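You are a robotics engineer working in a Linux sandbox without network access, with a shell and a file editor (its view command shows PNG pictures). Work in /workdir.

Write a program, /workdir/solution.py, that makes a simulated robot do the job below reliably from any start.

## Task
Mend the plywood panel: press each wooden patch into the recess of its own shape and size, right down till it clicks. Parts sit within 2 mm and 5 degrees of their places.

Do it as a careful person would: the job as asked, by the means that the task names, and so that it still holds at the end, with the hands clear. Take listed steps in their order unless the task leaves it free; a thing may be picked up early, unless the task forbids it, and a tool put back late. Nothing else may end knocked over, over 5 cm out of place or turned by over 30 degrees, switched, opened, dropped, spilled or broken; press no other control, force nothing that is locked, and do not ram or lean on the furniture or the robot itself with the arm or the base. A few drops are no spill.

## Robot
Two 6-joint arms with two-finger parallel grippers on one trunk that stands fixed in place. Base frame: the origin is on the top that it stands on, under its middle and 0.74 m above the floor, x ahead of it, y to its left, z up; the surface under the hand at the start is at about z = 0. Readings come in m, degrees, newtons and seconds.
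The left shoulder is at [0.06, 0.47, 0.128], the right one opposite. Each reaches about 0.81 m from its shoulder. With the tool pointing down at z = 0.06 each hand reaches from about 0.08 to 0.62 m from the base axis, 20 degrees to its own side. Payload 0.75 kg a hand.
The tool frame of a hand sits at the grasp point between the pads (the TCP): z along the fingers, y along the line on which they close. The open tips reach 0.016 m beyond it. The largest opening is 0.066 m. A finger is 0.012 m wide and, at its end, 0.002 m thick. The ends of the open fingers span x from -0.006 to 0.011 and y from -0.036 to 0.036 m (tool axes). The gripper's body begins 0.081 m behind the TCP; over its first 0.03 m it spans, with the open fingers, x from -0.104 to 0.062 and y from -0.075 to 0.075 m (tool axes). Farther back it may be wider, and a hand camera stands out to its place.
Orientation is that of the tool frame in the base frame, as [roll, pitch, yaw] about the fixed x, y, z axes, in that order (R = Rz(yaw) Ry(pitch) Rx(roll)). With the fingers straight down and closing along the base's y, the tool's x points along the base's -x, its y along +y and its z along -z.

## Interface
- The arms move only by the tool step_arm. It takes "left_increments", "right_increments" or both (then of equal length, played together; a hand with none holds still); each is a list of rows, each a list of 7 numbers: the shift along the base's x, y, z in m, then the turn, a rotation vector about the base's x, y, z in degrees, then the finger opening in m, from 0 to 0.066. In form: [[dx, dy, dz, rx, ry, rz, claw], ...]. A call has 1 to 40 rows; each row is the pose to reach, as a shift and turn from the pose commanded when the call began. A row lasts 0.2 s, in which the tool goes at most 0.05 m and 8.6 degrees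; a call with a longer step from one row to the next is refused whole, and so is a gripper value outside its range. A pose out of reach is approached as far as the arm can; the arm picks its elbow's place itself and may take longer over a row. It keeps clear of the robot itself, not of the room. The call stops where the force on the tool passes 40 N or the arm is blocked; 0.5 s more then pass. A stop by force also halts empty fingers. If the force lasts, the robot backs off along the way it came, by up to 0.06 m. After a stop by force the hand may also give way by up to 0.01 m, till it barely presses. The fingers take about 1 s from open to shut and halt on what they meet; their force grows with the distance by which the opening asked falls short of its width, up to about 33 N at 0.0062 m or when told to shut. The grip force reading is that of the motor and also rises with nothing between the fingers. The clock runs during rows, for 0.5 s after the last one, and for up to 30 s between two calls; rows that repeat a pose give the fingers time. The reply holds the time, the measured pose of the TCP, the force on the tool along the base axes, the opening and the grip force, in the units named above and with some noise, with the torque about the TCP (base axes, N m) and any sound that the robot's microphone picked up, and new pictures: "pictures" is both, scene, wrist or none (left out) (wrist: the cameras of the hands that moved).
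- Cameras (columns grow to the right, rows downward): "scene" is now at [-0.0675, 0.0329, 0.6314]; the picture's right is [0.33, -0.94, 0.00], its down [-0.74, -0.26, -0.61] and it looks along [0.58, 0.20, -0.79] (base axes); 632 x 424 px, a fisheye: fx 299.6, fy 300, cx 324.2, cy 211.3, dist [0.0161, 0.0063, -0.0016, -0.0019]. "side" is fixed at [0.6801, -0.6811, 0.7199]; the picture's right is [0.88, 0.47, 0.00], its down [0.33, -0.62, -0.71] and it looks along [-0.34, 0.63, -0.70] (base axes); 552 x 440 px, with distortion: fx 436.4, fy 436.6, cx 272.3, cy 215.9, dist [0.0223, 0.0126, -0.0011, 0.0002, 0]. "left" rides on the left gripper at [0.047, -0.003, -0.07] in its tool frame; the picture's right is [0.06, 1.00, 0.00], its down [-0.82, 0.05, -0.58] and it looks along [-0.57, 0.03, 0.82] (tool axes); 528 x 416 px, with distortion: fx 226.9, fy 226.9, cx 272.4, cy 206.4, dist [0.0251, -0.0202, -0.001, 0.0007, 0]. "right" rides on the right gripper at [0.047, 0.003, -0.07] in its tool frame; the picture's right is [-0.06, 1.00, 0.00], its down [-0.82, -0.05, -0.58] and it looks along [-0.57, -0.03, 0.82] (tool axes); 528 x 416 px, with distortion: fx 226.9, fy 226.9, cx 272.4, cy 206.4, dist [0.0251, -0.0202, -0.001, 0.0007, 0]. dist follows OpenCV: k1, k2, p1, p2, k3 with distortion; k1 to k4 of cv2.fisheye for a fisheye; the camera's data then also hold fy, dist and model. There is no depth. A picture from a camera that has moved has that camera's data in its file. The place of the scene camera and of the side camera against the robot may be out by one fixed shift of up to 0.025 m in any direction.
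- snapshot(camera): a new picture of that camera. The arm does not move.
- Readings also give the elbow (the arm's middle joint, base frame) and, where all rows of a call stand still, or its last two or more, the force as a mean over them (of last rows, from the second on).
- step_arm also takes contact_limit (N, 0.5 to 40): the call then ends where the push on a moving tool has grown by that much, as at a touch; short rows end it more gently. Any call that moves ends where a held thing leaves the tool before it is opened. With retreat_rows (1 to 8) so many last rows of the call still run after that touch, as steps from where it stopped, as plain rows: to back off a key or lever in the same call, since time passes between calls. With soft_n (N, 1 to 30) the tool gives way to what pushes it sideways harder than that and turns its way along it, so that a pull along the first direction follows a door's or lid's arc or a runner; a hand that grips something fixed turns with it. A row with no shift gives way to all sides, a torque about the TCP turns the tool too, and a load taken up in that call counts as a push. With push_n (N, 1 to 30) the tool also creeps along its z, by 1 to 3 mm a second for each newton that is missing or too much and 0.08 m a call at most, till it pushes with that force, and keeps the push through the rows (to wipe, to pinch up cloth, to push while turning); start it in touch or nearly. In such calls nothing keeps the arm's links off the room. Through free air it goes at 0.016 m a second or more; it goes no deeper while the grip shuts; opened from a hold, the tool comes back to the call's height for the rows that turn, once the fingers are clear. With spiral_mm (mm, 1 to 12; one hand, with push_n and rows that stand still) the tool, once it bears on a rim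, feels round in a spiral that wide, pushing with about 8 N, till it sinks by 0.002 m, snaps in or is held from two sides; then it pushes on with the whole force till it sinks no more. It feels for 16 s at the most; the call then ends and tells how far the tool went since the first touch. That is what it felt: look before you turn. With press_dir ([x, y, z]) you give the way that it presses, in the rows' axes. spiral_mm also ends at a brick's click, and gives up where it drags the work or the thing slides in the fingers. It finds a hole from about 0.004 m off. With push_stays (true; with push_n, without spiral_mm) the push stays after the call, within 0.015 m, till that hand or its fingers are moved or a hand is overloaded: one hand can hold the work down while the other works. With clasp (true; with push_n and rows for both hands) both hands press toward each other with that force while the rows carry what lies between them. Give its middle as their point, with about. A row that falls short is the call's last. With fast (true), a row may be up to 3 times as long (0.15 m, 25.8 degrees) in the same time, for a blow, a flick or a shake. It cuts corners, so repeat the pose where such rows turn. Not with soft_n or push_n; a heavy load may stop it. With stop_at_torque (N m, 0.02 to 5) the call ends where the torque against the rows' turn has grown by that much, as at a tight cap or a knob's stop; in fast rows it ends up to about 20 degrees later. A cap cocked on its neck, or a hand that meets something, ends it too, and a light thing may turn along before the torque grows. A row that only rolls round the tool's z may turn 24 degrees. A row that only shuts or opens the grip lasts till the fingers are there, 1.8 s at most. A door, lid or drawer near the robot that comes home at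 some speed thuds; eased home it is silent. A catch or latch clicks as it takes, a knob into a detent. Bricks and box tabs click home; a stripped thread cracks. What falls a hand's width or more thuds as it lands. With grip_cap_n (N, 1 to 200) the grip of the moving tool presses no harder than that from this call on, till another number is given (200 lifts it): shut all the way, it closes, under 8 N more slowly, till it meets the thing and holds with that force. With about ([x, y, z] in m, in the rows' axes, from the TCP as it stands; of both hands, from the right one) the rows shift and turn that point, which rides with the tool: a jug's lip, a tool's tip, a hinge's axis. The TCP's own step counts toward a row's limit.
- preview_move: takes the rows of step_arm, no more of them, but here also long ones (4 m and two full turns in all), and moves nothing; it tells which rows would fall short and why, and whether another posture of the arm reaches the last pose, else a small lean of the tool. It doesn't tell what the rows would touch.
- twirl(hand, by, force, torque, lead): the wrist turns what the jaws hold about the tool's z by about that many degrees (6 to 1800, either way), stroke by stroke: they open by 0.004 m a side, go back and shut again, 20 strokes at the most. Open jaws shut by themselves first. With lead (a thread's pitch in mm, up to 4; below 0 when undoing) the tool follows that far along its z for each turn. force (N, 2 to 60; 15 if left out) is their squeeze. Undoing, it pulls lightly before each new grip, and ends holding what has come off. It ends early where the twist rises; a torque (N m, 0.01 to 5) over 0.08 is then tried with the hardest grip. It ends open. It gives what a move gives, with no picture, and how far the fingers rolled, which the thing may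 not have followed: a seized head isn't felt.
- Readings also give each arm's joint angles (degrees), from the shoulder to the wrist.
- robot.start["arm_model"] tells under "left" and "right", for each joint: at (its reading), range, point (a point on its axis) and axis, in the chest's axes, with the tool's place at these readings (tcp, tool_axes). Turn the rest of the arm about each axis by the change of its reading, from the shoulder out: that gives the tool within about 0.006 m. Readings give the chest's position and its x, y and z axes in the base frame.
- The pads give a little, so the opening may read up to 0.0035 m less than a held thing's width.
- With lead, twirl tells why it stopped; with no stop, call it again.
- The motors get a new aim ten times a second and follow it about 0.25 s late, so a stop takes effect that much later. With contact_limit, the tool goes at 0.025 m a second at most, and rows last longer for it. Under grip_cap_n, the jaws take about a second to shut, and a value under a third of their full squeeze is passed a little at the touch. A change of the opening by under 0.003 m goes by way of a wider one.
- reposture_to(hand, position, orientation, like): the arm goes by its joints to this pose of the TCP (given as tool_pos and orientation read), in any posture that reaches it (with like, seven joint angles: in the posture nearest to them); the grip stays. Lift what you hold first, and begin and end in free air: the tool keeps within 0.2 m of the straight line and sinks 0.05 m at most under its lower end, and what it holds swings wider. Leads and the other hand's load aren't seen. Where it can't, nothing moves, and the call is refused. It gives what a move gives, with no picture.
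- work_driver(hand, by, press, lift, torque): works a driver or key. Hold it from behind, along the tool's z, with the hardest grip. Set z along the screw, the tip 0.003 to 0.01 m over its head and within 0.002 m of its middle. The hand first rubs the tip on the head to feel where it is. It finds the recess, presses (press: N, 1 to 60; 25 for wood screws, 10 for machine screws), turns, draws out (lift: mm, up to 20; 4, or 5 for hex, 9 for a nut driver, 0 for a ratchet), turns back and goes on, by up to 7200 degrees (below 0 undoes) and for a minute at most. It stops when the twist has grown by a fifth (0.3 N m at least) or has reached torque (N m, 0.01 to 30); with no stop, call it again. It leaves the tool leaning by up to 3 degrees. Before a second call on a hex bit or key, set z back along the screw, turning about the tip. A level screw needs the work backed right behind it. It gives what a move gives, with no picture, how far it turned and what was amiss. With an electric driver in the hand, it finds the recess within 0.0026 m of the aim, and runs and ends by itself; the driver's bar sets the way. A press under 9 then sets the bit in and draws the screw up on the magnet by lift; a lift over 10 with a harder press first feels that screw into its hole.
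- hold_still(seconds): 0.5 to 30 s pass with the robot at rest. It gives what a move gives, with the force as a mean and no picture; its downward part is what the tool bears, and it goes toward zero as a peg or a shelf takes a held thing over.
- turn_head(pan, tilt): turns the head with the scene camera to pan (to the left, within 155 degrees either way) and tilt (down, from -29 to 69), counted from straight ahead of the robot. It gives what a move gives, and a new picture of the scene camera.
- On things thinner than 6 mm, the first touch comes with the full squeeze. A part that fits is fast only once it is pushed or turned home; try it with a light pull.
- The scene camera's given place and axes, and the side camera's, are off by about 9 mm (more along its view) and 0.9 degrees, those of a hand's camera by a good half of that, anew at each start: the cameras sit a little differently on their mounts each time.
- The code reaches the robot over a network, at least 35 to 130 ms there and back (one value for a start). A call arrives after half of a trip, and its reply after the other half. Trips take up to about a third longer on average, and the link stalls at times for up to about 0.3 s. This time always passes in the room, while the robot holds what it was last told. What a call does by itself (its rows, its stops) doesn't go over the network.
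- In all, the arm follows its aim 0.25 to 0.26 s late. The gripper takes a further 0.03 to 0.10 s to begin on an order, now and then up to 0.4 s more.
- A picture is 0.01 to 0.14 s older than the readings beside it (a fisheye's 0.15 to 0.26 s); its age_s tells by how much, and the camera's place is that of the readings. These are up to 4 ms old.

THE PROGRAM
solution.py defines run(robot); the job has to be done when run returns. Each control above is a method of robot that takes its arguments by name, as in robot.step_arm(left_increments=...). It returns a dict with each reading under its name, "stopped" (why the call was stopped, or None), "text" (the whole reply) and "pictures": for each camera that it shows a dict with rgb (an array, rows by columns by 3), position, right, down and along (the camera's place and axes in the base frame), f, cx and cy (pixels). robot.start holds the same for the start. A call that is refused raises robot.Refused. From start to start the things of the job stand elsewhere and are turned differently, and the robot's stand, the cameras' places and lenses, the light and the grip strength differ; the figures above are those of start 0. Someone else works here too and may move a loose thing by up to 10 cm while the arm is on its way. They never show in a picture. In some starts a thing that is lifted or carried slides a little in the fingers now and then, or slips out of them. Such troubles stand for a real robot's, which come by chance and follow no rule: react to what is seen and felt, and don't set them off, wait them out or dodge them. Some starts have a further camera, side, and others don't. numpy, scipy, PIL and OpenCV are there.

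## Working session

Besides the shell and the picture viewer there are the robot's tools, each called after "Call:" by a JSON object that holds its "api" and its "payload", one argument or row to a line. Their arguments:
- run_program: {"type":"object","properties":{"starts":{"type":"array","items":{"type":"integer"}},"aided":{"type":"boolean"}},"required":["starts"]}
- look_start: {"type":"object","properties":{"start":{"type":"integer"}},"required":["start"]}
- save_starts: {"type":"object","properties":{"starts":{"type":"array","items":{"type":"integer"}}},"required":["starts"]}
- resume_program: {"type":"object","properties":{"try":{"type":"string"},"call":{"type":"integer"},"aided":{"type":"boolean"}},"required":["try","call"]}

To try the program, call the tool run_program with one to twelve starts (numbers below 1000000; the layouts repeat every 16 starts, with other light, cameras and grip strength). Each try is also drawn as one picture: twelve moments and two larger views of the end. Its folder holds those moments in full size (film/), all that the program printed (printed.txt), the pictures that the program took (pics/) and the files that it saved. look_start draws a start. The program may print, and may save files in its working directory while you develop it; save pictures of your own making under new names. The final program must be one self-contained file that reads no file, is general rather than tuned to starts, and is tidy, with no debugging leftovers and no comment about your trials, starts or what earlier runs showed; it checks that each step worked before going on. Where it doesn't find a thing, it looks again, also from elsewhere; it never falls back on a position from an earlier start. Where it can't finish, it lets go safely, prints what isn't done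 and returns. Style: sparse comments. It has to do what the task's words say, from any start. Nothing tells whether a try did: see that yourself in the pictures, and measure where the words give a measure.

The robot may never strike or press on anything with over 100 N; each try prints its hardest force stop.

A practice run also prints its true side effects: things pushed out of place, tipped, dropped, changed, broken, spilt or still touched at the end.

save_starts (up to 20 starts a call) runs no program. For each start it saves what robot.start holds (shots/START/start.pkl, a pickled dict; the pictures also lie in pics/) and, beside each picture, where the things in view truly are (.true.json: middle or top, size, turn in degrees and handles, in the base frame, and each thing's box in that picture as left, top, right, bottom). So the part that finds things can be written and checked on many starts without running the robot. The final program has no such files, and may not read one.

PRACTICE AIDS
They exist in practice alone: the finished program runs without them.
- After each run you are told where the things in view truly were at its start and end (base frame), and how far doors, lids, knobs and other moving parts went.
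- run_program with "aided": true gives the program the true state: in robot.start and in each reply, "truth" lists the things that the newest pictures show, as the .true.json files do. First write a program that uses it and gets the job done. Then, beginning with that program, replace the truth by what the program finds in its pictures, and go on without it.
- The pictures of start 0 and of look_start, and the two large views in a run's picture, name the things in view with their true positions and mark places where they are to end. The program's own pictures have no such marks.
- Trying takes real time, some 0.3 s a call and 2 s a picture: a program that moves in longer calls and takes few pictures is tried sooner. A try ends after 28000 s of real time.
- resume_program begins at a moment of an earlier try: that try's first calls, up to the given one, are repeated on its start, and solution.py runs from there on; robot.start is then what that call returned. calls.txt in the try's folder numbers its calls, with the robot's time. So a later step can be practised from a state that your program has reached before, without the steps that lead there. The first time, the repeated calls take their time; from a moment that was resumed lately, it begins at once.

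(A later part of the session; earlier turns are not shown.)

```bash
cd /workdir/dev; cat src/c_panel.py src/d_patch.py
```

```text
# ---------------------------------------------------------------- the panel

class Panel:
    """The panel's place, its recesses, and camera poses measured against them."""

    def __init__(self, pose):
        self.pose = pose
        self.recesses = {}
        self.filled = set()

    @classmethod
    def find(cls, view):
        """Map the panel from a picture that shows all of it; None if that fails."""
        cell = 0.002
        grid = np.stack(np.meshgrid(np.arange(0, 0.85, cell), np.arange(-0.65, 0.65, cell)), -1)

        def from_above():
            return sample(view.rgb, view.project(at_height(grid, PANEL_TOP)))

        def outlines(mask):
            mask = cv2.morphologyEx(np.uint8(mask), cv2.MORPH_OPEN, disc(2))
            found = cv2.findContours(mask, cv2.RETR_EXTERNAL, cv2.CHAIN_APPROX_NONE)[0]
            return [line[:, 0] * cell + grid[0, 0] for line in found if cv2.contourArea(line) > 20]

        light = from_above() @ [0.7, 0.6, -0.3]
        boxes = []
        for level in np.linspace(np.median(light), np.percentile(light, 96), 7)[2:-1]:
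            for line in outlines(light > level):
                centre, sides, angle = cv2.minAreaRect(np.float32(line))
                yaw = angle * DEG + (np.pi / 2 if sides[0] < sides[1] else 0)
                boxes.append((abs(np.sort(sides)[::-1] - PANEL_SIZE).max(), centre, yaw))
        if not boxes or min(boxes)[0] > 0.05:
            return None
        _, centre, yaw = min(boxes)
        panel = cls(flat(*centre, PANEL_TOP, yaw))
        panel.align(view, (8, 5, 3, 2), 0.015, 0.4 * DEG)

        green = from_above()[..., 1]
        on_board = local(panel.pose, at_height(grid, 0.0))[..., :2]
        inside = (abs(on_board) < np.array(PANEL_SIZE) / 2 - 0.007).all(-1)
        face = cv2.morphologyEx(cv2.medianBlur(green, 5), cv2.MORPH_CLOSE, disc(16))
        shade = green / (face + 1)
        level = 0.45 * np.percentile(shade[inside], 4) + 0.55 * np.median(shade[inside])
        blobs = [blob_moments(line) for line in outlines(inside & (shade < level))]
        if len(blobs) < len(SHAPES):
            return None
        cost = np.array([[np.sum(np.log(blob[2] / shape.moments()) ** 2) for blob in blobs]
                         for shape in SHAPES])
        for row, column in zip(*linear_sum_assignment(cost)):
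            if cost[row, column] > 0.1:
                return None
            centre, yaw, _ = blobs[column]
            panel.recesses[SHAPES[row]] = flat(*centre, PANEL_TOP, yaw)
        panel.refine([view], 0.1 * DEG)
        return panel

    def model(self, changes=None):
        """Points on the borders of the bright face, with normals that point off it."""
        points, normals = BOARD.rim(240)
        parts = [(carry(self.pose, points), normals @ self.pose[:3, :3].T)]
        for index, (shape, pose) in enumerate(self.recesses.items()):
            if shape not in self.filled:
                pose = pose if changes is None else pose @ changes[index]
                points, normals = shape.rim(48)
                parts.append((carry(pose, points + RIM_GAP * normals), -normals @ pose[:3, :3].T))
        return [np.vstack(column) for column in zip(*parts)]

    @staticmethod
    def edges(view, points, normals, span):
        pixels, across = view.crossings(points, normals)
        steps = np.arange(-span - 3.5, span + 3.6, 0.5)
        lines = pixels[:, None] + across[:, None] * steps[:, None]
        red, green, blue = cv2.split(sample(view.rgb, lines, cv2.INTER_CUBIC))
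        wood = (red > green) & (green > blue) & (green > 0.4 * np.percentile(green, 95))
        allowed = wood[:, :-12] & (green[:, 12:] < 0.88 * green[:, :-12])
        allowed &= sample(view.hidden, lines, cv2.INTER_NEAREST)[:, 6:-6] == 0
        place, height = peaks(steps[6:-6], green[:, 5:-7] - green[:, 7:-5], allowed)
        return height > 4, pixels + across * place[:, None], across

    def align(self, view, spans, shift, twist, start=(0, 0, 0)):
        """Correct the view's pose; gives the points that agree, their share, the information."""
        points, normals = self.model()
        guess, change = view.pose, np.r_[0, 0, 0, start, 0]
        for span in spans:
            view.pose = nudged(guess, change)
            edges = self.edges(view, points, normals, span)

            def errors(values):
                return misfit(view, points, edges, nudged(guess, values)) + GLARE + values[6]

            change, information = robust_fit(errors, change, [shift] * 3 + [twist] * 3 + [0.1], span / 5)
        view.pose = nudged(guess, change)
        agreeing = int(np.sum(abs(errors(change)) < 0.8))
        return agreeing, agreeing / max(view.shows(points).sum(), 1), information[:6, :6]

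    def locate(self, view):
        """Like align, for a camera whose pose is only roughly known."""
        guess, tries = view.pose, []
        for lean in sorted(product((0, -4, 4, -8, 8), repeat=2), key=np.linalg.norm):
            view.pose = guess
            result = self.align(view, (24, 18, 12, 6, 3, 2), 0.02, 4 * DEG, np.r_[lean, 0] * DEG)
            tries.append((result, view.pose))
            if result[0] > 150 and result[1] > 0.75:
                break
        result, view.pose = max(tries, key=lambda entry: entry[0][0] * entry[0][1])
        return result

    def refine(self, views, twist=DEG):
        """Adjust the recesses and the poses of these views to one another."""
        count = 3 * len(self.recesses)
        spread = [0.002, 0.002, 2 * DEG] * len(self.recesses)
        spread += ([0.004] * 3 + [twist] * 3 + [0.1]) * len(views)

        def split(values):
            changes = [flat(x, y, 0, yaw) for x, y, yaw in values[:count].reshape(-1, 3)]
            return changes, values[count:].reshape(-1, 7)

        for span in (3, 2):
            found = [self.edges(view, *self.model(), span) for view in views]

            def errors(values):
                changes, moves = split(values)
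                points = self.model(changes)[0]
                return np.concatenate([
                    misfit(view, points, edges, nudged(view.pose, move)) + GLARE + move[6]
                    for view, edges, move in zip(views, found, moves)])

            changes, moves = split(robust_fit(errors, np.zeros(len(spread)), spread, span / 6)[0])
            for shape, change in zip(self.recesses, changes):
                self.recesses[shape] = self.recesses[shape] @ change
            for view, move in zip(views, moves):
                view.pose = nudged(view.pose, move)

    def seat(self, shape):
        """The pose of a patch's middle when it is home."""
        return raised(self.recesses[shape], THICKNESS / 2 - RECESS_DEPTH)

    def distance(self, spots):
        """How far these places lie outside the panel's outline; negative inside."""
        excess = abs(local(self.pose, at_height(spots, 0.0))[..., :2]) - np.array(PANEL_SIZE) / 2
        return np.linalg.norm(np.maximum(excess, 0), axis=-1) + np.minimum(excess.max(-1), 0)


# ---------------------------------------------------------------- the patches

@dataclass
class Sighting:
    """Where a patch's middle was seen, and the share of its outline that bears this out."""
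    shape: Shape
    pose: np.ndarray
    support: float

    @property
    def spot(self):
        return self.pose[:2, 3]


SURE = 0.68

# How freely a fit may shift and turn a patch, in the patch's own axes.
LYING = (0.004, 0.004, 0.0007, 0.3 * DEG, 0.3 * DEG, 10 * DEG)
TILTED = (0.005, 0.005, 0.005, 10 * DEG, 10 * DEG, 10 * DEG)
HELD = (0.003, 0.0005, 0.0002, 0.2 * DEG, 0.3 * DEG, 6 * DEG)
SUNK = (0.003, 0.0005, 0.003, 0.2 * DEG, 0.3 * DEG, 6 * DEG)
TIPPED = (0.004, 0.0005, 0.003, 0.5 * DEG, 8 * DEG, 6 * DEG)


def silhouette(view, shape, pose):
    """The outline the camera sees, in the patch's axes: the lower edge where a side shows."""
    points, normals = shape.rim(64)
    upper, lower = points + UP * (THICKNESS - CHAMFER) / 2, points - UP * (THICKNESS / 2 - CHAMFER)
    pixels, across = view.crossings(carry(pose, upper), normals @ pose[:3, :3].T, pose[:3, 2])
    side = np.sum((view.project(carry(pose, lower)) - pixels) * across, 1, keepdims=True)
    return np.where(side > 3, lower, upper) - 0.15 * CHAMFER * normals, normals


def patch_edges(view, shape, pose, points, normals, span):
    """Where the colour leaves the shades of the patch's own face, on lines across its outline."""
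    face = carry(pose, 0.5 * shape.rim(64)[0] + UP * THICKNESS / 2)
    shown = view.shows(face)
    colour = np.median(sample(view.rgb, view.project(face[shown] if shown.any() else face)[None])[0], 0)
    pixels, across = view.crossings(carry(pose, points), normals @ pose[:3, :3].T, pose[:3, 2])
    steps = np.arange(-span - 4.5, span + 4.6, 0.5)
    lines = pixels[:, None] + across[:, None] * steps[:, None]
    rgb = sample(view.soft, lines, cv2.INTER_CUBIC) / (np.linalg.norm(colour) + 1)
    shade = np.clip(rgb @ unit(colour), 0.35, 1.25)
    foreign = np.linalg.norm(rgb - shade[..., None] * unit(colour), axis=2)
    contrast = np.linalg.norm(rgb[:, 10:-6] - rgb[:, 6:-10], axis=2)
    strength = np.where(points[:, 2:] > 0, contrast, foreign[:, 11:-5] - foreign[:, 5:-11])
    warmth = sample(view.warmth, lines)
    cooler = (warmth[:, :-16] - warmth[:, 16:]).min(2) > 0.1
    place, height = peaks(steps[8:-8], strength, cooler | (foreign[:, :-16] < 0.8 * foreign[:, 16:]))
    return (height > 0.03) & view.shows(carry(pose, points)), pixels + across * place[:, None], across


def trace(views, shape, pose, freedom, slack=0.003):
    """Fit a patch to the pictures, from a pose that may be out by slack."""
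    change = np.zeros(6)
    scale = views[0].focal[0] / np.linalg.norm(pose[:3, 3] - views[0].pose[:3, 3])
    for span in np.geomspace(max(slack * scale, 2.5), 2, 4).round():
        now = pose @ frame(change[:3], change[3:])
        outlines = [(view, *silhouette(view, shape, now)) for view in views]
        found = [(view, points, patch_edges(view, shape, now, points, normals, span))
                 for view, points, normals in outlines]

        def errors(values):
            moved = pose @ frame(values[:3], values[3:])
            return np.concatenate([misfit(view, carry(moved, points), edges) for view, points, edges in found])

        change = robust_fit(errors, change, freedom, span / 2, 2)[0]
    agreement = np.sum(np.exp(-0.5 * (errors(change) / (0.4 + 0.0003 * scale)) ** 2))
    expected = sum(np.where(view.shows(carry(now, points)), 1, 0.4).sum() for view, points, _ in found)
    return Sighting(shape, pose @ frame(change[:3], change[3:]), agreement / expected)


def best_trace(views, shape, poses, freedom, slack=0.003):
    return max((trace(views, shape, pose, freedom, slack) for pose in poses), key=lambda fit: fit.support)


CELL = 0.002


@lru_cache(maxsize=None)
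def stencils(shape):
    """For a range of turns: the patch's footprint, with a negative border round it."""
    half, made = int(shape.length / 2 / CELL) + 6, []
    for yaw in [0] if shape.kind == "round" else np.arange(0, 180, 10) * DEG:
        corners = carry(flat(0, 0, 0, yaw), at_height(shape.corners(), 0.0))[:, :2] / CELL
        fine = np.zeros((8 * half + 4,) * 2, np.float32)
        cv2.fillPoly(fine, [np.int32(np.round(4 * (corners + half) + 1.5))], 1)
        inside = cv2.resize(fine, None, fx=0.25, fy=0.25, interpolation=cv2.INTER_AREA)
        border = cv2.dilate(inside, disc(2)) - inside
        made.append((yaw, 0.65 * inside / inside.sum() - 0.35 * border / border.sum()))
    return made


class WoodMap:
    """A view seen from above: from -1 to 1, how much warmer than its ground each place looks."""

    def __init__(self, view, panel, middle=TABLE_MIDDLE, extent=TABLE_EXTENT):
        low, high = np.subtract(middle, extent), np.add(middle, extent)
        self.grid = np.stack(np.meshgrid(np.arange(low[0], high[0], CELL), np.arange(low[1], high[1], CELL)), -1)
        on_panel = panel.distance(self.grid) < 0
        self.ground = np.where(on_panel, PANEL_TOP, 0.0)
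        pixels = [view.project(np.dstack([self.grid, self.ground + z])) for z in (CHAMFER, THICKNESS)]
        warmth = np.minimum(*[sample(view.warmth, p) + 20 * sample(view.hidden, p, cv2.INTER_NEAREST)[..., None]
                              for p in pixels]).clip(max=9)
        excess = warmth - cv2.morphologyEx(cv2.blur(warmth, (3, 3)), cv2.MORPH_OPEN, np.ones((27, 27), np.uint8))
        excess = np.where(on_panel, excess[..., 1] / 0.14, excess[..., 0] / 0.25)
        self.wood = np.float32(np.clip(2 * excess - 2, -1, 1) * (warmth[..., 0] < 9))
        for shape, recess in panel.recesses.items():
            corners = carry(recess, at_height(shape.corners(), 0.0))[:, :2]
            cv2.fillPoly(self.wood, [np.int32(np.round((corners - low) / CELL))], 0)
        self.mask = cv2.morphologyEx(np.uint8(self.wood > 0), cv2.MORPH_OPEN, disc(2))

    def matches(self, shape, least):
        """Flat poses in which the shape covers wood and is bordered by none."""
        yaws, kernels = zip(*stencils(shape))
        for left, top, width, height, _ in cv2.connectedComponentsWithStats(self.mask)[2][1:]:
            window = np.s_[max(top - 12, 0):top + height + 12, max(left - 12, 0):left + width + 12]
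            match = np.array([cv2.filter2D(self.wood[window], -1, kernel, borderType=cv2.BORDER_REPLICATE)
                              for kernel in kernels])
            for _ in range(3):
                if match.max() < least:
                    break
                best, row, column = np.unravel_index(match.argmax(), match.shape)
                spot = self.grid[window][row, column]
                match[:, np.linalg.norm(self.grid[window] - spot, axis=2) < shape.length / 2] = 0
                yield flat(*spot, self.ground[window][row, column] + THICKNESS / 2, yaws[best])


def find_patches(view, panel, shapes, *region):
    """Sightings of patches that lie flat, the best first; no two overlap."""
    wood = WoodMap(view, panel, *region)
    fits = [trace([view], shape, pose, LYING) for shape in shapes for pose in wood.matches(shape, 0.45)]
    taken, found = [(shape, panel.seat(shape)) for shape in panel.filled], []
    for fit in sorted(fits, key=lambda fit: -fit.support - fit.shape.length):
        possible = fit.pose[2, 3] > PANEL_TOP or panel.distance(fit.shape.body(fit.pose)[:, :2]).min() > -0.003
        if possible and all(shape.gap(pose, fit.spot[None]) > fit.shape.width / 5 for shape, pose in taken):
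            taken.append((fit.shape, fit.pose))
            found.append(fit)
    return found


def find_tilted(views, panel, shape, spot):
    """The best sighting near a spot of a patch that may lean on something or lie in any recess."""
    poses = [flat(*spot, THICKNESS / 2)]
    poses += [pose for view in views for pose in WoodMap(view, panel, spot, 0.1).matches(shape, 0.3)]
    starts = [flat(*pose[:2, 3], z, yaw_of(pose)) for pose in poses for z in (0.012, 0.021, 0.03)]
    for other, recess in panel.recesses.items():
        if other not in panel.filled and np.linalg.norm(recess[:2, 3] - spot) < 0.1:
            starts += [panel.seat(other) @ frame((along * other.length, 0, 0)) for along in (0, -0.3, -0.15, 0.15, 0.3)]
    fits = sorted((trace(views, shape, start, TILTED, 0.007) for start in starts), key=lambda fit: -fit.support)
    tilts = [frame(vector=(roll, pitch, 0)) for roll in (0, -0.3, 0.3, -0.6, 0.6) for pitch in (0, -0.3, 0.3)]
    best = best_trace(views, shape, [fit.pose @ tilt for fit in fits[:5] for tilt in tilts], TILTED, 0.005)
    return trace(views, shape, best.pose, TILTED)
```

```bash
cd /workdir/dev; cat src/e_arm.py src/f_plan.py
```

```text
# ---------------------------------------------------------------- the arms

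class Setback(Exception):
    """A step did not work."""


def hand_pose(position, yaw, lean=0.0):
    """Fingertip pose whose camera looks toward yaw; the tips lean that way by lean."""
    return flat(*position, yaw) @ frame(vector=(0, np.pi - lean, 0))


def backed(tip, distance):
    return tip @ frame(-UP * distance)


class Arm:
    """One arm. Poses are those of the middle of its fingertips, in the panel's world."""

    JOINTS = [0, 1, 3, 4, 5, 6]
    PLAY = np.array([0.15, 0.05, 0.4, 0.15, 0.22, 0.2]) * DEG
    SHOULDER_DRAG = 5.0 * DEG  # per metre of reach, when lifting
    # Calibration: joint zeros, then shift and turn of the camera's mount and of the arm's foot.
    SPREAD = np.r_[[3 * DEG] * 6, [0.006] * 3, [0.6 * DEG] * 3,
                   0.03, 0.03, 0.001, 0.2 * DEG, 0.2 * DEG, DEG]
    FINGER = np.array([[7, 0, 0], [-6, 0, 0], [7, 3, 0], [20, 3, -60], [20, 50, -60],
                       [-11, 0, -90], [-11, 100, -80]]) / 1000

    def __init__(self, robot, side):
        self.robot, self.side, start = robot, side, robot.start
        model = start["arm_model"][side]
        chest = frame(start["chest position"], turn_vector(np.array(start["chest axes"]).T))
        self.zero = np.radians(model["at"])[self.JOINTS]
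        self.limits = np.radians(model["range"])[self.JOINTS]
        self.axes = unit(np.array(model["axis"])[self.JOINTS]) @ chest[:3, :3].T
        self.pivots = carry(chest, np.array(model["point"])[self.JOINTS])
        self.tool = chest @ frame(model["tcp"], turn_vector(np.array(model["tool_axes"]).T))
        self.wrist = local(self.tool, self.pivots[4])
        self.span = np.linalg.norm(self.pivots[[1, 4]] - self.pivots[2], axis=1).sum()
        self.calibration = np.zeros(len(self.SPREAD))
        self.sightings = []
        self.claw = WIDE_OPEN
        self.clicked = False
        self.read(start)
        self.goal, self.lead = self.angles, np.mean(self.play(self.angles), 0)
        picture = start["pictures"].get(side) or robot.snapshot(camera=side)["pictures"][side]
        self.given_mount = np.linalg.inv(self.tip()) @ View(picture).pose

    def chain(self, angles):
        """The uncalibrated tool pose at these joint angles, and its Jacobian."""
        pose, axes, pivots = np.eye(4), [], []
        for axis, pivot, angle in zip(self.axes, self.pivots, angles - self.zero):
            axes.append(pose[:3, :3] @ axis)
            pivots.append(carry(pose, pivot))
            link = frame(vector=axis * angle)
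            link[:3, 3] = pivot - link[:3, :3] @ pivot
            pose = pose @ link
        pose = pose @ self.tool
        return pose, np.c_[np.cross(axes, pose[:3, 3] - pivots), axes].T

    def invert(self, pose, angles):
        for _ in range(20):
            reached, jacobian = self.chain(angles)
            miss = difference(pose, reached)
            if abs(miss).max() < 1e-5:
                return angles
            step = np.linalg.solve(jacobian.T @ jacobian + 1e-7 * np.eye(6), jacobian.T @ miss)
            angles = angles + step / max(1, abs(step).max() / 0.5)
        return None

    def foot(self, calibration=None):
        calibration = self.calibration if calibration is None else calibration
        return nudged(frame(self.pivots[0]), calibration[12:]) @ frame(-self.pivots[0])

    def mount(self, calibration=None):
        calibration = self.calibration if calibration is None else calibration
        return nudged(self.given_mount, calibration[6:12])

    def tip(self, angles=None, calibration=None):
        calibration = self.calibration if calibration is None else calibration
        tool = self.chain((self.angles if angles is None else angles) + calibration[:6])[0]
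        return self.foot(calibration) @ tool @ frame(UP * TIP_REACH)

    @property
    def shoulder(self):
        return carry(self.foot(), self.pivots[1])[:2]

    @property
    def holding(self):
        return self.claw == 0 and self.opening > 0.008

    def reach(self, spots):
        return np.linalg.norm(spots - self.shoulder, axis=-1)

    def solve(self, tip, seed=None):
        """Joint readings that put the fingertips at this pose; None if there are none."""
        pose = np.linalg.inv(self.foot()) @ tip @ frame(-UP * TIP_REACH)
        wrist = carry(pose, self.wrist)
        if np.linalg.norm(wrist - self.pivots[1]) > self.span:
            return None
        if seed is None:
            swing = wrapped(bearing(wrist - self.pivots[0]) - bearing(self.pivots[4] - self.pivots[0]))
            seed = np.r_[self.zero[0] + swing * self.axes[0, 2], np.radians([20, 80, 0, 80, 0])]
            seed[5] = yaw_of(np.linalg.inv(self.chain(seed)[0]) @ pose) * (self.axes[5] @ self.tool[:3, 2])
        angles = self.invert(pose, seed)
        return None if angles is None else angles - self.calibration[:6]

    def posture(self, tip, bend=28 * DEG):
        """Like solve, but only where every joint keeps room to spare."""
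        angles = self.solve(tip)
        if angles is None or angles[2] < bend or angles[4] < 12 * DEG:
            return None
        room = np.minimum(angles - self.limits[:, 0], self.limits[:, 1] - angles)
        return angles if (room > np.radians([5, 3, 5, 5, 5, 10])).all() else None

    def learn(self, angles, camera, information):
        """Add a measured camera pose and fit the calibration anew."""
        scatter = 4 * np.linalg.inv(information + 100 * np.eye(6))
        scatter += np.diag([0.0003] * 3 + [0.07 * DEG] * 3) ** 2
        self.sightings.append((angles, camera, np.linalg.cholesky(np.linalg.inv(scatter)).T))

        def errors(values):
            mount = self.mount(values)
            return np.concatenate([weight @ difference(self.tip(joints, values) @ mount, seen)
                                   for joints, seen, weight in self.sightings])

        for scale in (30, 1.5):
            self.calibration = robust_fit(errors, self.calibration, self.SPREAD * scale / 1.5, scale, 2)[0]

    def read(self, reply):
        self.reply = reply
        angles = np.radians(reply[self.side + "_joint angles"])[self.JOINTS]
        attitude = Rotation.from_euler("xyz", reply[self.side + "_orientation"], degrees=True)
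        finer = self.invert(frame(reply[self.side + "_tool_pos"], attitude.as_rotvec()), angles)
        self.angles = angles if finer is None else (angles + finer) / 2
        self.opening, self.push = reply[self.side + "_opening"], reply[self.side + "_force"][2]
        self.clicked |= any(sound in str(reply.get("heard")) for sound in ("snap", "click"))

    def look(self):
        self.step([[0] * 6 + [self.claw]], pictures="wrist")
        view = View(self.reply["pictures"][self.side])
        view.pose = self.tip() @ self.mount()
        for side in (1, -1):
            view.hide(carry(self.tip(), (self.FINGER + [0, self.opening / 2, 0]) * [1, side, 1]))
        return view

    def step(self, rows, **options):
        """Send rows, with halfway rows put in where one would be too long."""
        sent, last = [], np.r_[np.zeros(6), self.claw]
        for row in np.array(rows, float):
            stride = np.linalg.norm((row - last)[:6].reshape(2, 3), axis=1) / [0.049, 8.5]
            sent += np.linspace(last, row, int(stride.max()) + 2)[1:].tolist()
            last = row
        self.read(self.robot.step_arm(**{self.side + "_increments": sent[:40]}, **options))

    def play(self, angles):
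        """How far each joint's aim must lead it to drive it backward and forward."""
        lever = np.linalg.norm((carry(self.chain(angles)[0], self.wrist) - self.pivots[1])[:2])
        backward = -self.PLAY.copy()
        backward[1] = -self.SHOULDER_DRAG * lever
        return backward, self.PLAY

    def aims(self, path):
        """What the motors must aim at for the joints to pass through these angles."""
        lead, aims = self.lead, []
        for last, angles in zip([self.goal] + path, path):
            backward, forward = self.play(angles)
            lead = np.where(abs(angles - last) > 0.04 * DEG, np.where(angles > last, forward, backward), lead)
            aims.append(angles + lead)
        return aims

    def rows(self, aims):
        origin = self.chain(self.goal + self.lead)[0]
        shifts = [difference(self.chain(aim)[0], origin) for aim in aims]
        return [np.r_[shift[:3], shift[3:] / DEG, self.claw].tolist() for shift in shifts]

    def follow(self, path, pressing=False):
        """Run through joint angles. When pressing, the goal stays beyond what stops the hand."""
        for first in range(0, len(path), 26):
            part = path[first:first + 26]
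            aims = self.aims(part + part[-1:])
            self.step(self.rows(aims))
            if self.reply["stopped"]:
                self.goal, self.lead = self.angles, np.zeros(6)
                raise Setback(self.reply["stopped"])
            self.goal = part[-1] if pressing else self.angles
            self.lead = np.clip(aims[-1] - self.goal, *self.play(self.goal))

    def relax(self):
        """Stop pressing, and stay in place."""
        aim = self.angles + np.mean(self.play(self.angles), 0)
        self.step(self.rows([aim]))
        self.goal, self.lead = self.angles, aim - self.angles

    def route(self, start, goal, pace):
        """Joint angles row by row from start to goal, with the tips' height changing evenly."""
        low, high = self.tip(start)[2, 3], self.tip(goal)[2, 3]
        shares, points, poses = np.linspace(0, 1, 2 + int(abs(goal - start).max() / 0.1)), [], []
        for share in shares:
            angles = start + share * (goal - start)
            pose = self.tip(angles)
            pose[2, 3] = low + share * (high - low)
            level = self.solve(pose, angles)
            points.append(angles if level is None else level)
            poses.append(self.tip(points[-1]))
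        steps = np.array([difference(b, a) for a, b in zip(poses, poses[1:])]).reshape(-1, 2, 3)
        rows = np.r_[0, np.cumsum((np.linalg.norm(steps, axis=2) / [pace, 6 * DEG]).max(1) + 1e-9)]
        times = np.linspace(0, rows[-1], int(rows[-1]) + 2)[1:]
        return list(np.array([np.interp(times, rows, joint) for joint in np.transpose(points)]).T)

    def path(self, tips, pace):
        path = [self.goal]
        for tip in tips:
            angles = self.solve(tip)
            if angles is None:
                raise Setback("a pose is out of reach")
            path += self.route(path[-1], angles, pace)
        return path[1:]

    def go(self, *tips, pace=0.025, pressing=False):
        self.follow(self.path(tips, pace), pressing)

    def withdraw(self, distance):
        """Back out along the fingers and up to carrying height, keeping within reach."""
        tips = [backed(self.tip(), 0.015), backed(self.tip(), distance)]
        tips[1][2, 3] = max(tips[1][2, 3], CARRY_HEIGHT)
        for tip, _ in product(tips, range(12)):
            if self.reach(tip[:2, 3]) > 0.45 and self.posture(tip, 20 * DEG) is None:
                tip[:2, 3] += 0.004 * unit(self.shoulder - tip[:2, 3])
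        self.go(*tips, pace=0.012)

    def clears_robot(self, tip):
        """Whether the hand can come in to this pose without meeting its own foot or the trunk."""
        if self.reach(tip[:2, 3]) > 0.25 and np.linalg.norm(tip[:2, 3] - self.foot()[:2, 3]) > 0.2:
            return True
        path = self.path([backed(tip, 0.07)], 0.05)[::-3][::-1] + [self.solve(backed(tip, d)) for d in (0.03, 0)]
        preview = self.robot.preview_move(**{self.side + "_increments": self.rows(self.aims(path))})
        return self.side + " hand would fall short" not in preview

    def settle(self, tip, across, height):
        """Work the tips onto a nearby pose, using the wrist for the last millimetres."""
        for leeway in np.linspace(1, 1.8, 9):
            now = self.tip()
            miss = difference(tip, now)
            sideways = np.linalg.norm(miss[:2])
            if (np.r_[sideways, abs(miss[2:])] < leeway * np.r_[across, height, 0.025, 0.025, 20 * across]).all():
                return True
            if sideways > 0.003 or abs(miss[2]) > 0.005 or abs(miss[3:5]).max() > 1.5 * DEG:
                joints, goals = list(range(6)), list(range(6))
            elif abs(miss[2]) > leeway * height:
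                joints, goals = [1, 3, 4, 5], [0, 1, 2, 5]
            else:
                joints, goals = [3, 4, 5], [0, 1, 5]
            slope = np.array([difference(self.tip(self.angles + 1e-4 * one), now) for one in np.eye(6)]).T * 1e4
            change = np.zeros(6)
            change[joints] = np.linalg.solve(slope[np.ix_(goals, joints)], miss[goals])
            self.follow(self.route(self.angles, self.angles + change, 0.01))
        return False

    def grip(self, opening, force=200):
        self.claw = opening
        self.step([[0] * 6 + [opening]], grip_cap_n=force)


# ---------------------------------------------------------------- choosing poses

LEANS = np.radians([0, 10, -10, 20, -20, 30, -30, 38, -36, 46])
FINGER_END = np.array([[x, y * (0.003 + 0.4 * z), -z] for z in (0, 0.007, 0.015, 0.025, 0.04)
                       for x in (-0.0065, 0, 0.007 + 0.2 * z) for y in (0, 1)])
GRIPPER_BODY = np.array([[x, y * half, -0.097] for x, half in ((0.062, 0.075), (-0.104, 0.03)) for y in (-1, 0, 1)])


def hand_points(tip, opening):
    fingers = [(FINGER_END + [0, opening / 2, 0]) * [1, side, 1] for side in (1, -1)]
    return carry(tip, np.vstack(fingers + [GRIPPER_BODY]))


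def grasp_pose(yaw, lean, lift=0.0):
    """Fingertips round a patch's middle, in its axes; a steep hand leaves the part that sinks in free."""
    height = (RECESS_DEPTH + 0.002 if abs(lean) < 25 * DEG else 0.004) + 0.0065 * abs(np.sin(lean)) + lift
    ahead = (THICKNESS - height) / 2 * np.tan(lean) + PAD_OFFSET * np.cos(lean)
    return hand_pose([*(ahead * heading(yaw)), height - THICKNESS / 2], yaw, lean)


class Bench:
    """What lies where, and the hand poses that suit it. A grip is a patch's pose in the hand."""

    def __init__(self, panel, arms):
        self.panel, self.arms = panel, arms
        self.loose = {}
        self.shunned = []

    def owner(self, shape):
        return min(self.arms, key=lambda arm: arm.reach(self.panel.seat(shape)[:2, 3]))

    def lies_home(self, shape):
        miss = self.loose[shape][:3, 3] - self.panel.seat(shape)[:3, 3]
        return np.linalg.norm(miss) < 0.004

    def clearance(self, points):
        """How far these points stay from the sides of the panel and the patches."""
        things = [(shape, self.panel.seat(shape)) for shape in self.panel.filled] + list(self.loose.items())
        gaps = [shape.gap(pose, points[points[:, 2] < pose[2, 3] + THICKNESS / 2 + 0.003])
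                for shape, pose in things if np.linalg.norm(points[0] - pose[:3, 3]) < 0.2]
        gaps.append(BOARD.gap(self.panel.pose, points[points[:, 2] < PANEL_TOP + 0.002]) / 3)  # room for its cleats
        return min(gaps) if points[:, 2].min() > 0.002 else 0.0

    def seating(self, arm, shape, grip, bend=30 * DEG):
        """The pose in which this arm best lays the held patch into its recess, or None."""
        if arm is not self.owner(shape):
            bend += 12 * DEG
        options = []
        for angle in np.arange(0, 360, 20 if shape.kind == "round" else 180):
            seat = self.panel.seat(shape) @ flat(0, 0, 0, angle * DEG)
            angles = arm.posture(raised(seat @ np.linalg.inv(grip), 0.02), bend)
            if angles is not None:
                options.append((abs(angles[5]) + 3 * abs(angles[3]), seat))
        return min(options, key=lambda option: option[0])[1] if options else None

    def hands(self, shape):
        """The arms, in the order in which they should try for a loose patch."""
        spot, owner = self.loose[shape][:2, 3], self.owner(shape)
        return sorted(self.arms, key=lambda arm: (max(arm.reach(spot), 0.56), arm is not owner))

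    def grasps(self, arm, shape):
        """Fingertip poses for a loose patch, with their costs: square and upright is best."""
        patch = self.loose[shape]
        outward, reach = bearing(patch[:2, 3] - arm.shoulder), arm.reach(patch[:2, 3])
        for lean in LEANS:
            grip = np.linalg.inv(grasp_pose(0, lean))
            direct = abs(lean) < 25 * DEG and self.seating(arm, shape, grip, 42 * DEG) is not None
            for yaw, lift in product(np.arange(0, 360, 10) * DEG, (0, 0.0025)):
                skew = 0 if shape.kind == "round" else abs(wrapped(yaw, np.pi))
                swivel = wrapped(yaw_of(patch) + yaw - outward)
                cramped = 0.135 + 0.045 * (abs(np.sin(swivel)) + np.sin(lean) * np.cos(swivel)) - reach
                cost = (abs(lean) + 1.5 * skew + 0.05 * abs(swivel)) / (10 * DEG) + 400 * (max(cramped, 0) + 2 * lift)
                if skew > DEG or not direct:
                    cost += 3 if arm is self.owner(shape) else 1.5
                yield cost, patch @ grasp_pose(yaw, lean, lift)

    def grasp(self, shape):
        """The arm, fingertip pose and opening with which to take a loose patch."""
        openings = np.arange(WIDE_OPEN, shape.girth() + 0.004, -0.004)[::-1]
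        for arm in self.hands(shape):
            for _, tip in sorted(self.grasps(arm, shape), key=lambda option: option[0]):
                if arm.posture(tip) is None or arm.posture(backed(tip, HOVER)) is None:
                    continue
                room = [min(self.clearance(hand_points(tip, opening)), 0.008) for opening in openings]
                if max(room) > 0.002 and arm.clears_robot(tip):
                    return arm, tip, openings[np.argmax(room)]
        raise Setback("no hand can get at it")

    def resting(self, arm, shape, grip, clutter):
        """A free place on the table for the held patch, as handy as can be for its owner."""
        owner, here = self.owner(shape), arm.tip()[:2, 3]
        spots = np.array(list(product(np.arange(0.07, 0.62, 0.015), np.arange(-0.5, 0.5, 0.02))))
        spots = spots[(self.panel.distance(spots) > shape.width / 2 + 0.027) & (arm.reach(spots) > 0.22)]
        taken = np.vstack([clutter, *self.shunned, *(other.body(pose)[:, :2] for other, pose in self.loose.items())])
        spots = spots[cKDTree(taken).query(spots)[0] > shape.length / 2 + 0.025]
        trunk = np.linalg.norm(spots - arm.foot()[:2, 3], axis=1)
        costs = (np.maximum(abs(owner.reach(spots) - 0.37) - 0.13, 0) + np.maximum(arm.reach(spots) - 0.52, 0)
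                 + 2 * np.maximum(0.135 - trunk, 0) + 0.3 * np.maximum(0.07 - self.panel.distance(spots), 0)
                 + 0.05 * np.linalg.norm(spots - here, axis=1))
        for spot in spots[np.argsort(costs)]:
            for angle in np.radians([0, 180, 20, 160, -20, 200]):
                pose = flat(*spot, THICKNESS / 2, bearing(spot - arm.shoulder) + angle)
                tip = pose @ np.linalg.inv(grip)
                if (arm.posture(tip, 36 * DEG) is not None and arm.posture(backed(tip, HOVER)) is not None
                        and self.clearance(shape.body(raised(pose, 0.003))) > 0.0085
                        and self.clearance(hand_points(raised(tip, 0.005), arm.opening + 0.012)) > 0.003
                        and arm.clears_robot(tip)):
                    return pose
        raise Setback("there is no free place for it")
```

```bash
cd /workdir/dev; cat src/g_job.py
```

```text
# ---------------------------------------------------------------- doing the job

# Reach, swing, height, yaw and lean of the hand for calibrating; no yaw means facing the panel.
SIGHTING_POSES = ((0.3, 0, 0.16, None, 0), (0.5, 35, 0.12, None, 0), (0.52, 10, 0.07, -90, 0), (0.5, 0, 0.1, 0, 15),
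                  (0.45, -20, 0.07, 10, 0), (0.5, 0, 0.12, 90, -10), (0.2, 0, 0.15, None, 10))
TURNS_PER_PATCH = 12
PRESS_FORCE = 22


class Job:
    def __init__(self, robot):
        self.robot = robot
        self.arms = [Arm(robot, side) for side in ("left", "right")]
        self.panel = self.bench = None
        self.held = self.grip = None
        self.mirages = []

    def park(self, arms):
        for arm in arms:
            rest = hand_pose([*(arm.shoulder + [0.24, 0]), 0.22], 0)
            if np.linalg.norm(difference(rest, arm.tip())) > 0.1:
                arm.go(rest)

    def take_turn(self, arm):
        self.park([other for other in self.arms if other is not arm])
        self.arm = arm

    def map_panel(self):
        self.park(self.arms)
        for pan, tilt in ((0, 55), (-15, 48), (15, 62), (0, 42)):
            self.panel = Panel.find(View(self.robot.turn_head(pan=pan, tilt=tilt)["pictures"]["scene"]))
            if self.panel:
                break
        else:
            raise Setback("the panel was not found")
        self.panel.refine([view for arm in self.arms for view in self.calibrate(arm)])
        self.bench = Bench(self.panel, self.arms)

    def calibrate(self, arm):
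        """Let an arm's camera sight the panel from several postures; gives the views."""
        self.take_turn(arm)
        middle, views = self.panel.pose[:2, 3], []
        toward = bearing(middle - arm.shoulder)
        sense = -np.sign(toward) * DEG
        for reach, swing, height, yaw, lean in SIGHTING_POSES:
            spot = arm.shoulder + reach * heading(toward + sense * swing)
            yaw = bearing(middle - spot) if yaw is None else toward + sense * yaw
            arm.go(hand_pose([*spot, height], yaw, lean * DEG))
            view = arm.look()
            agreeing, share, information = self.panel.locate(view)
            if agreeing > 80 and share > 0.6:
                arm.learn(arm.angles, view.pose, information)
                views.append(view)
        if len(views) < 4:
            raise Setback(f"the {arm.side} hand's camera does not make out the panel")
        return views

    def note(self, view, wanted=None, least=SURE, *region):
        """Enter the loose patches that a view shows; for the wanted one, less support will do."""
        shapes = [shape for shape in SHAPES if shape not in self.panel.filled]
        found = {}
        for seen in find_patches(view, self.panel, shapes, *region):
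            doubted = any(shape == seen.shape and np.linalg.norm(seen.spot - spot) < 0.015
                          for shape, spot in self.mirages)
            if seen.support > (least if seen.shape == wanted and not doubted else SURE + 0.05 * doubted):
                found.setdefault(seen.shape, seen.pose)
        self.bench.loose.update(found)
        return wanted in found

    def overview(self):
        view = View(self.robot.snapshot(camera="scene")["pictures"]["scene"])
        self.panel.align(view, (12, 8, 5, 3, 2), 0.015, 0.4 * DEG)
        return view

    def search(self, shape):
        """Look for a patch with the arms out of the way, then from above with each hand."""
        self.park(self.arms)
        if self.note(self.overview(), shape, 0.4):
            return
        for arm, swing in product(self.arms, np.radians([-20, 0, 20, 40, 60, 80])):
            self.take_turn(arm)
            sense = -np.sign(arm.shoulder[1])
            arm.claw = WIDE_OPEN
            arm.go(hand_pose([*(arm.shoulder + 0.34 * heading(sense * swing)), 0.19], sense * (swing + np.pi / 2)))
            if self.note(arm.look(), shape, 0.5, arm.tip()[:2, 3], 0.25):
                return
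        self.mirages.clear()
        raise Setback("it is nowhere to be seen")

    def inspect(self, shape):
        """Place a patch from close by; one that does not seem to lie flat is seen from two sides."""
        arm, loose = self.arm, self.bench.loose
        view, known = arm.look(), loose[shape]
        if self.note(view, shape, 0.64, known[:2, 3], 0.14):
            return
        seen = trace([view], shape, known, LYING)
        if seen.support < 0.62:
            aside = arm.tip()[:2, 3] + 0.05 * heading(bearing(known[:2, 3] - arm.shoulder) + np.pi / 2) * [[1], [-1]]
            spot = min(aside, key=lambda spot: abs(abs(bearing(spot - arm.shoulder)) - 35 * DEG))
            arm.go(frame([*(spot - arm.tip()[:2, 3]), 0]) @ arm.tip())
            seen = find_tilted([view, arm.look()], self.panel, shape, known[:2, 3])
        if seen.support < 0.52:
            self.mirages.append((shape, loose.pop(shape)[:2, 3]))
            raise Setback("it is not where it was seen")
        loose[shape] = seen.pose

    def approach(self, shape):
        """Bring a hand over a patch; gives the fingertip pose in which to grasp it."""
        looked_from = None
        for _ in range(5):
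            self.take_turn(self.bench.hands(shape)[0])
            arm, tip, opening = self.bench.grasp(shape)
            miss = difference(backed(tip, HOVER), arm.tip())
            if arm is looked_from and np.linalg.norm(miss[:3]) < 0.02 and np.linalg.norm(miss[3:]) < 0.4:
                arm.claw = opening
                return tip
            self.take_turn(arm)
            arm.claw = WIDE_OPEN
            arm.go(backed(tip, HOVER))
            self.inspect(shape)
            looked_from = arm
        raise Setback("it does not stay in one place")

    def pick(self, shape):
        tip = self.approach(shape)
        arm = self.arm
        arm.go(backed(tip, 0.02), pace=0.015)
        arm.settle(backed(tip, 0.018), 0.0025, 0.005)
        arm.settle(tip, 0.001, 0.0008)
        seen = trace([arm.look()], shape, self.bench.loose[shape], LYING, 0.005)
        if seen.support < 0.35 or np.linalg.norm(difference(tip, arm.tip())[:3]) > 0.007:
            raise Setback("the fingers are not round it")
        if self.bench.lies_home(shape) and self.resists_pull():
            self.tick_off(shape)
            return
        arm.grip(0)
        if not arm.holding:
            raise Setback("the fingers shut on nothing")
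        del self.bench.loose[shape]
        facing = bearing(np.cross(arm.tip()[:3, 1] @ seen.pose[:3, :3], UP))
        skew = 0 if shape.kind == "round" else wrapped(facing, np.pi)
        self.held, self.grip = shape, np.linalg.inv(arm.tip()) @ seen.pose @ flat(0, 0, 0, facing - skew)
        self.grip[1, 3] = 0
        arm.withdraw(0.03)
        self.check_grip(arm.look(), np.linspace(0, skew, 1 + int(abs(skew) / (5 * DEG))))

    def resists_pull(self):
        """Whether lightly shut fingers slide off the patch; if not, they end where they began."""
        arm, start = self.arm, self.arm.tip()
        arm.grip(0, force=4)
        with suppress(Setback):
            arm.go(raised(start, THICKNESS), pace=0.003)
        arm.grip(0, force=4)
        if not arm.holding:
            self.let_go()
            return True
        arm.go(raised(start, 0.001), pace=0.003)
        return False

    def tick_off(self, shape):
        self.panel.filled.add(shape)
        self.bench.loose.pop(shape, None)

    def check_grip(self, view, twists=(0, -0.1, 0.1)):
        """Measure the grip anew; a patch counts as sunk or tipped only on clear evidence."""
        if not self.arm.holding:
            raise Setback("it slipped out of the fingers")
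        poses = [self.arm.tip() @ self.grip @ flat(x, 0, 0, twist) for x in (0, -0.004, 0.004) for twist in twists]
        best = best_trace([view], self.held, poses, HELD)
        sunk = [best.pose @ frame((x, 0, z)) for x in (0, 0.003) for z in (0.003, -0.002, -0.006)]
        tipped = [pose @ frame(vector=(0, pitch, 0)) for pose in sunk for pitch in (-0.2, 0.2)]
        for starts, freedom, margin in ((sunk, SUNK, 0.1), (tipped, TIPPED, 0.18)):
            fit = best_trace([view], self.held, starts, freedom)
            if fit.support > best.support + margin:
                best = fit
        self.grip = np.linalg.inv(self.arm.tip()) @ best.pose

    def grip_suits_recess(self):
        """Whether the patch is held squarely, with its underside clear of the fingertips."""
        fingers = local(self.grip, hand_points(np.eye(4), self.arm.opening))
        square = self.grip[1, 1] > np.cos(12 * DEG) and abs(self.arm.opening - self.held.girth()) < 0.003
        return square and -self.grip[2, 2] > np.cos(25 * DEG) and 0.004 < fingers[:, 2].min() + THICKNESS / 2 < 0.013

    def let_go(self):
        arm = self.arm
        arm.relax()
        arm.grip(min(arm.opening + 0.012, WIDE_OPEN))
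        self.held = None
        arm.withdraw(0.05)

    def set_down(self):
        arm, shape = self.arm, self.held
        wood = WoodMap(self.overview(), self.panel)
        clutter = wood.grid[(wood.mask > 0) & (self.panel.distance(wood.grid) > 0.006)]
        pose = self.bench.resting(arm, shape, self.grip, clutter)
        arm.go(raised(pose @ np.linalg.inv(self.grip), CARRY_HEIGHT - THICKNESS / 2))
        self.check_grip(arm.look())
        tip = pose @ np.linalg.inv(self.grip)
        self.bench.shunned.append(pose[:2, 3])
        arm.go(raised(tip, 0.009), pace=0.012)
        arm.settle(raised(tip, 0.003), 0.003, 0.002)
        arm.go(raised(arm.tip(), tip[2, 3] - 0.002 - arm.tip()[2, 3]), pace=0.003, pressing=True)
        self.bench.shunned.pop()
        self.bench.loose[shape] = pose
        self.let_go()

    def sight_recess(self, seat):
        """Look at the recess from beside it; gives the seat as this arm's readings will find it."""
        arm, aside = self.arm, self.held.width + 0.018
        stands = [raised(seat @ frame((0.012, side * aside, 0)), CARRY_HEIGHT - seat[2, 3]) for side in (1, -1)]
        stands = [stand @ np.linalg.inv(self.grip) for stand in stands + [raised(seat, CARRY_HEIGHT - seat[2, 3])]]
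        nearer = min(stands[:2], key=lambda stand: arm.reach(stand[:2, 3]))
        arm.go(stands[2] if arm.posture(nearer) is None else nearer)
        view = arm.look()
        self.check_grip(view)
        view.hide(self.held.body(arm.tip() @ self.grip))
        for shape in self.panel.filled:
            view.hide(shape.body(self.panel.seat(shape)))
        assumed = view.pose
        agreeing = self.panel.align(view, (7, 4, 2), 0.0015, 0.2 * DEG)[0]
        return assumed @ np.linalg.inv(view.pose) @ seat if agreeing > 25 else seat

    def press(self, tip):
        """Push down toward a pose, harder by steps, till it clicks; tells whether it went in."""
        arm, aim = self.arm, self.arm.tip()
        aim[:3, 3] = tip[:3, 3]
        for beyond in (0.002, 0.006, 0.01, 0.015, 0.021, 0.028):
            arm.go(raised(aim, -beyond), pace=0.003, pressing=True)
            entered = arm.tip()[2, 3] - tip[2, 3] < RECESS_DEPTH / 2
            on_panel = hand_points(arm.tip(), arm.opening)[:, 2].min() < PANEL_TOP - 0.001
            if arm.clicked or arm.push > PRESS_FORCE or (beyond > 0.008 and (on_panel or not entered)):
                break
        return entered or arm.clicked

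    def insert(self, seat):
        arm, shape = self.arm, self.held
        for offset in (0, 0, 0.001, -0.001):
            found = self.sight_recess(seat)
            if not self.grip_suits_recess():
                break
            tip = found @ frame((offset, 0, 0)) @ np.linalg.inv(self.grip)
            arm.go(raised(tip, RECESS_DEPTH + 0.018), raised(tip, RECESS_DEPTH + 0.009), pace=0.012)
            arm.settle(raised(tip, RECESS_DEPTH + 0.005), 0.0007, 0.003)
            if self.press(tip):
                self.bench.loose[shape] = seat
                self.let_go()
                self.press_home(shape, found)
                return
            arm.relax()
            arm.go(raised(arm.tip(), 0.02), pace=0.01)
        self.set_down()

    def press_home(self, shape, seat):
        """Press on a patch in its recess with the fingertips, till it has clicked."""
        arm = self.arm
        for along in (0, 0.25, -0.25):
            if arm.clicked:
                return
            top = carry(seat, np.array([along * shape.length, 0, THICKNESS / 2]))
            lean = np.clip(4.5 * (arm.reach(top[:2]) - 0.55), 0, 0.6)
            tip = hand_pose(top + UP * 0.0065 * np.sin(lean), bearing(top[:2] - arm.shoulder), lean)
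            arm.claw = 0.004
            arm.go(raised(tip, 0.03))
            arm.settle(raised(tip, 0.01), 0.0015, 0.004)
            self.press(tip)
            arm.relax()
            arm.withdraw(0.04)
        if not arm.clicked:
            raise Setback("it did not click")

    def advance(self, shape):
        """Bring one patch into its recess, or else to a place from where that can be done."""
        if shape not in self.bench.loose:
            self.search(shape)
        self.pick(shape)
        if not self.held:
            return
        seat = self.bench.seating(self.arm, shape, self.grip) if self.grip_suits_recess() else None
        if seat is None:
            self.set_down()
            return
        self.arm.clicked = False
        try:
            self.insert(seat)
        finally:
            if self.arm.clicked:
                self.tick_off(shape)

    def recover(self):
        """After a setback, end with an empty hand in free air."""
        arm = self.arm
        arm.relax()
        if self.held in self.panel.filled:
            self.held = None
        if self.held and not arm.holding:
            pose = arm.tip() @ self.grip
            ground = PANEL_TOP * (self.panel.distance(pose[:2, 3]) < 0.04)
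            self.bench.loose[self.held] = flat(*pose[:2, 3], ground + THICKNESS, yaw_of(pose))
            self.held = None
        if self.held:
            arm.withdraw(0.03)
            self.set_down()
        elif arm.tip()[2, 3] < CARRY_HEIGHT:
            self.let_go()

    def put_away(self):
        """As a last resort, lower the held patch where it is and let go."""
        arm = self.arm
        corners = self.held.body(arm.tip() @ self.grip)
        ground = PANEL_TOP + THICKNESS - RECESS_DEPTH if self.panel.distance(corners[:, :2]).min() < 0 else 0.003
        arm.go(raised(arm.tip(), ground - corners[:, 2].min()), pace=0.005)
        self.bench.loose[self.held] = flat(*corners.mean(0)[:2], THICKNESS / 2)
        self.let_go()

    def mend(self):
        turns, setbacks = dict.fromkeys(SHAPES, 0), dict.fromkeys(SHAPES, 0)

        def rank(shape):
            pose = self.bench.loose.get(shape)
            way = 2 if pose is None else np.linalg.norm(difference(pose, self.arm.tip())[:2])
            return setbacks[shape] // 2, way

        self.park(self.arms)
        self.note(self.overview())
        while todo := [shape for shape in SHAPES if shape not in self.panel.filled and turns[shape] < TURNS_PER_PATCH]:
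            shape = min(todo, key=rank)
            turns[shape] += 1
            try:
                self.advance(shape)
            except (Setback, self.robot.Refused) as setback:
                print(f"Setback with the {shape.name} patch: {setback}")
                setbacks[shape] += 1
                if not self.attempt(self.recover) and self.held:
                    self.attempt(self.put_away)

    def attempt(self, step, *arguments):
        for _ in range(3):
            try:
                step(*arguments)
                return True
            except (Setback, self.robot.Refused) as setback:
                print(f"Setback: {setback}")
        return False


def run(robot):
    job = Job(robot)
    if job.attempt(job.map_panel):
        job.mend()
    job.attempt(job.park, job.arms)
    missing = [shape.name for shape in SHAPES if not job.panel or shape not in job.panel.filled]
    print("Not done: " + ", ".join(missing) if missing else "All patches have clicked into their recesses.")
```

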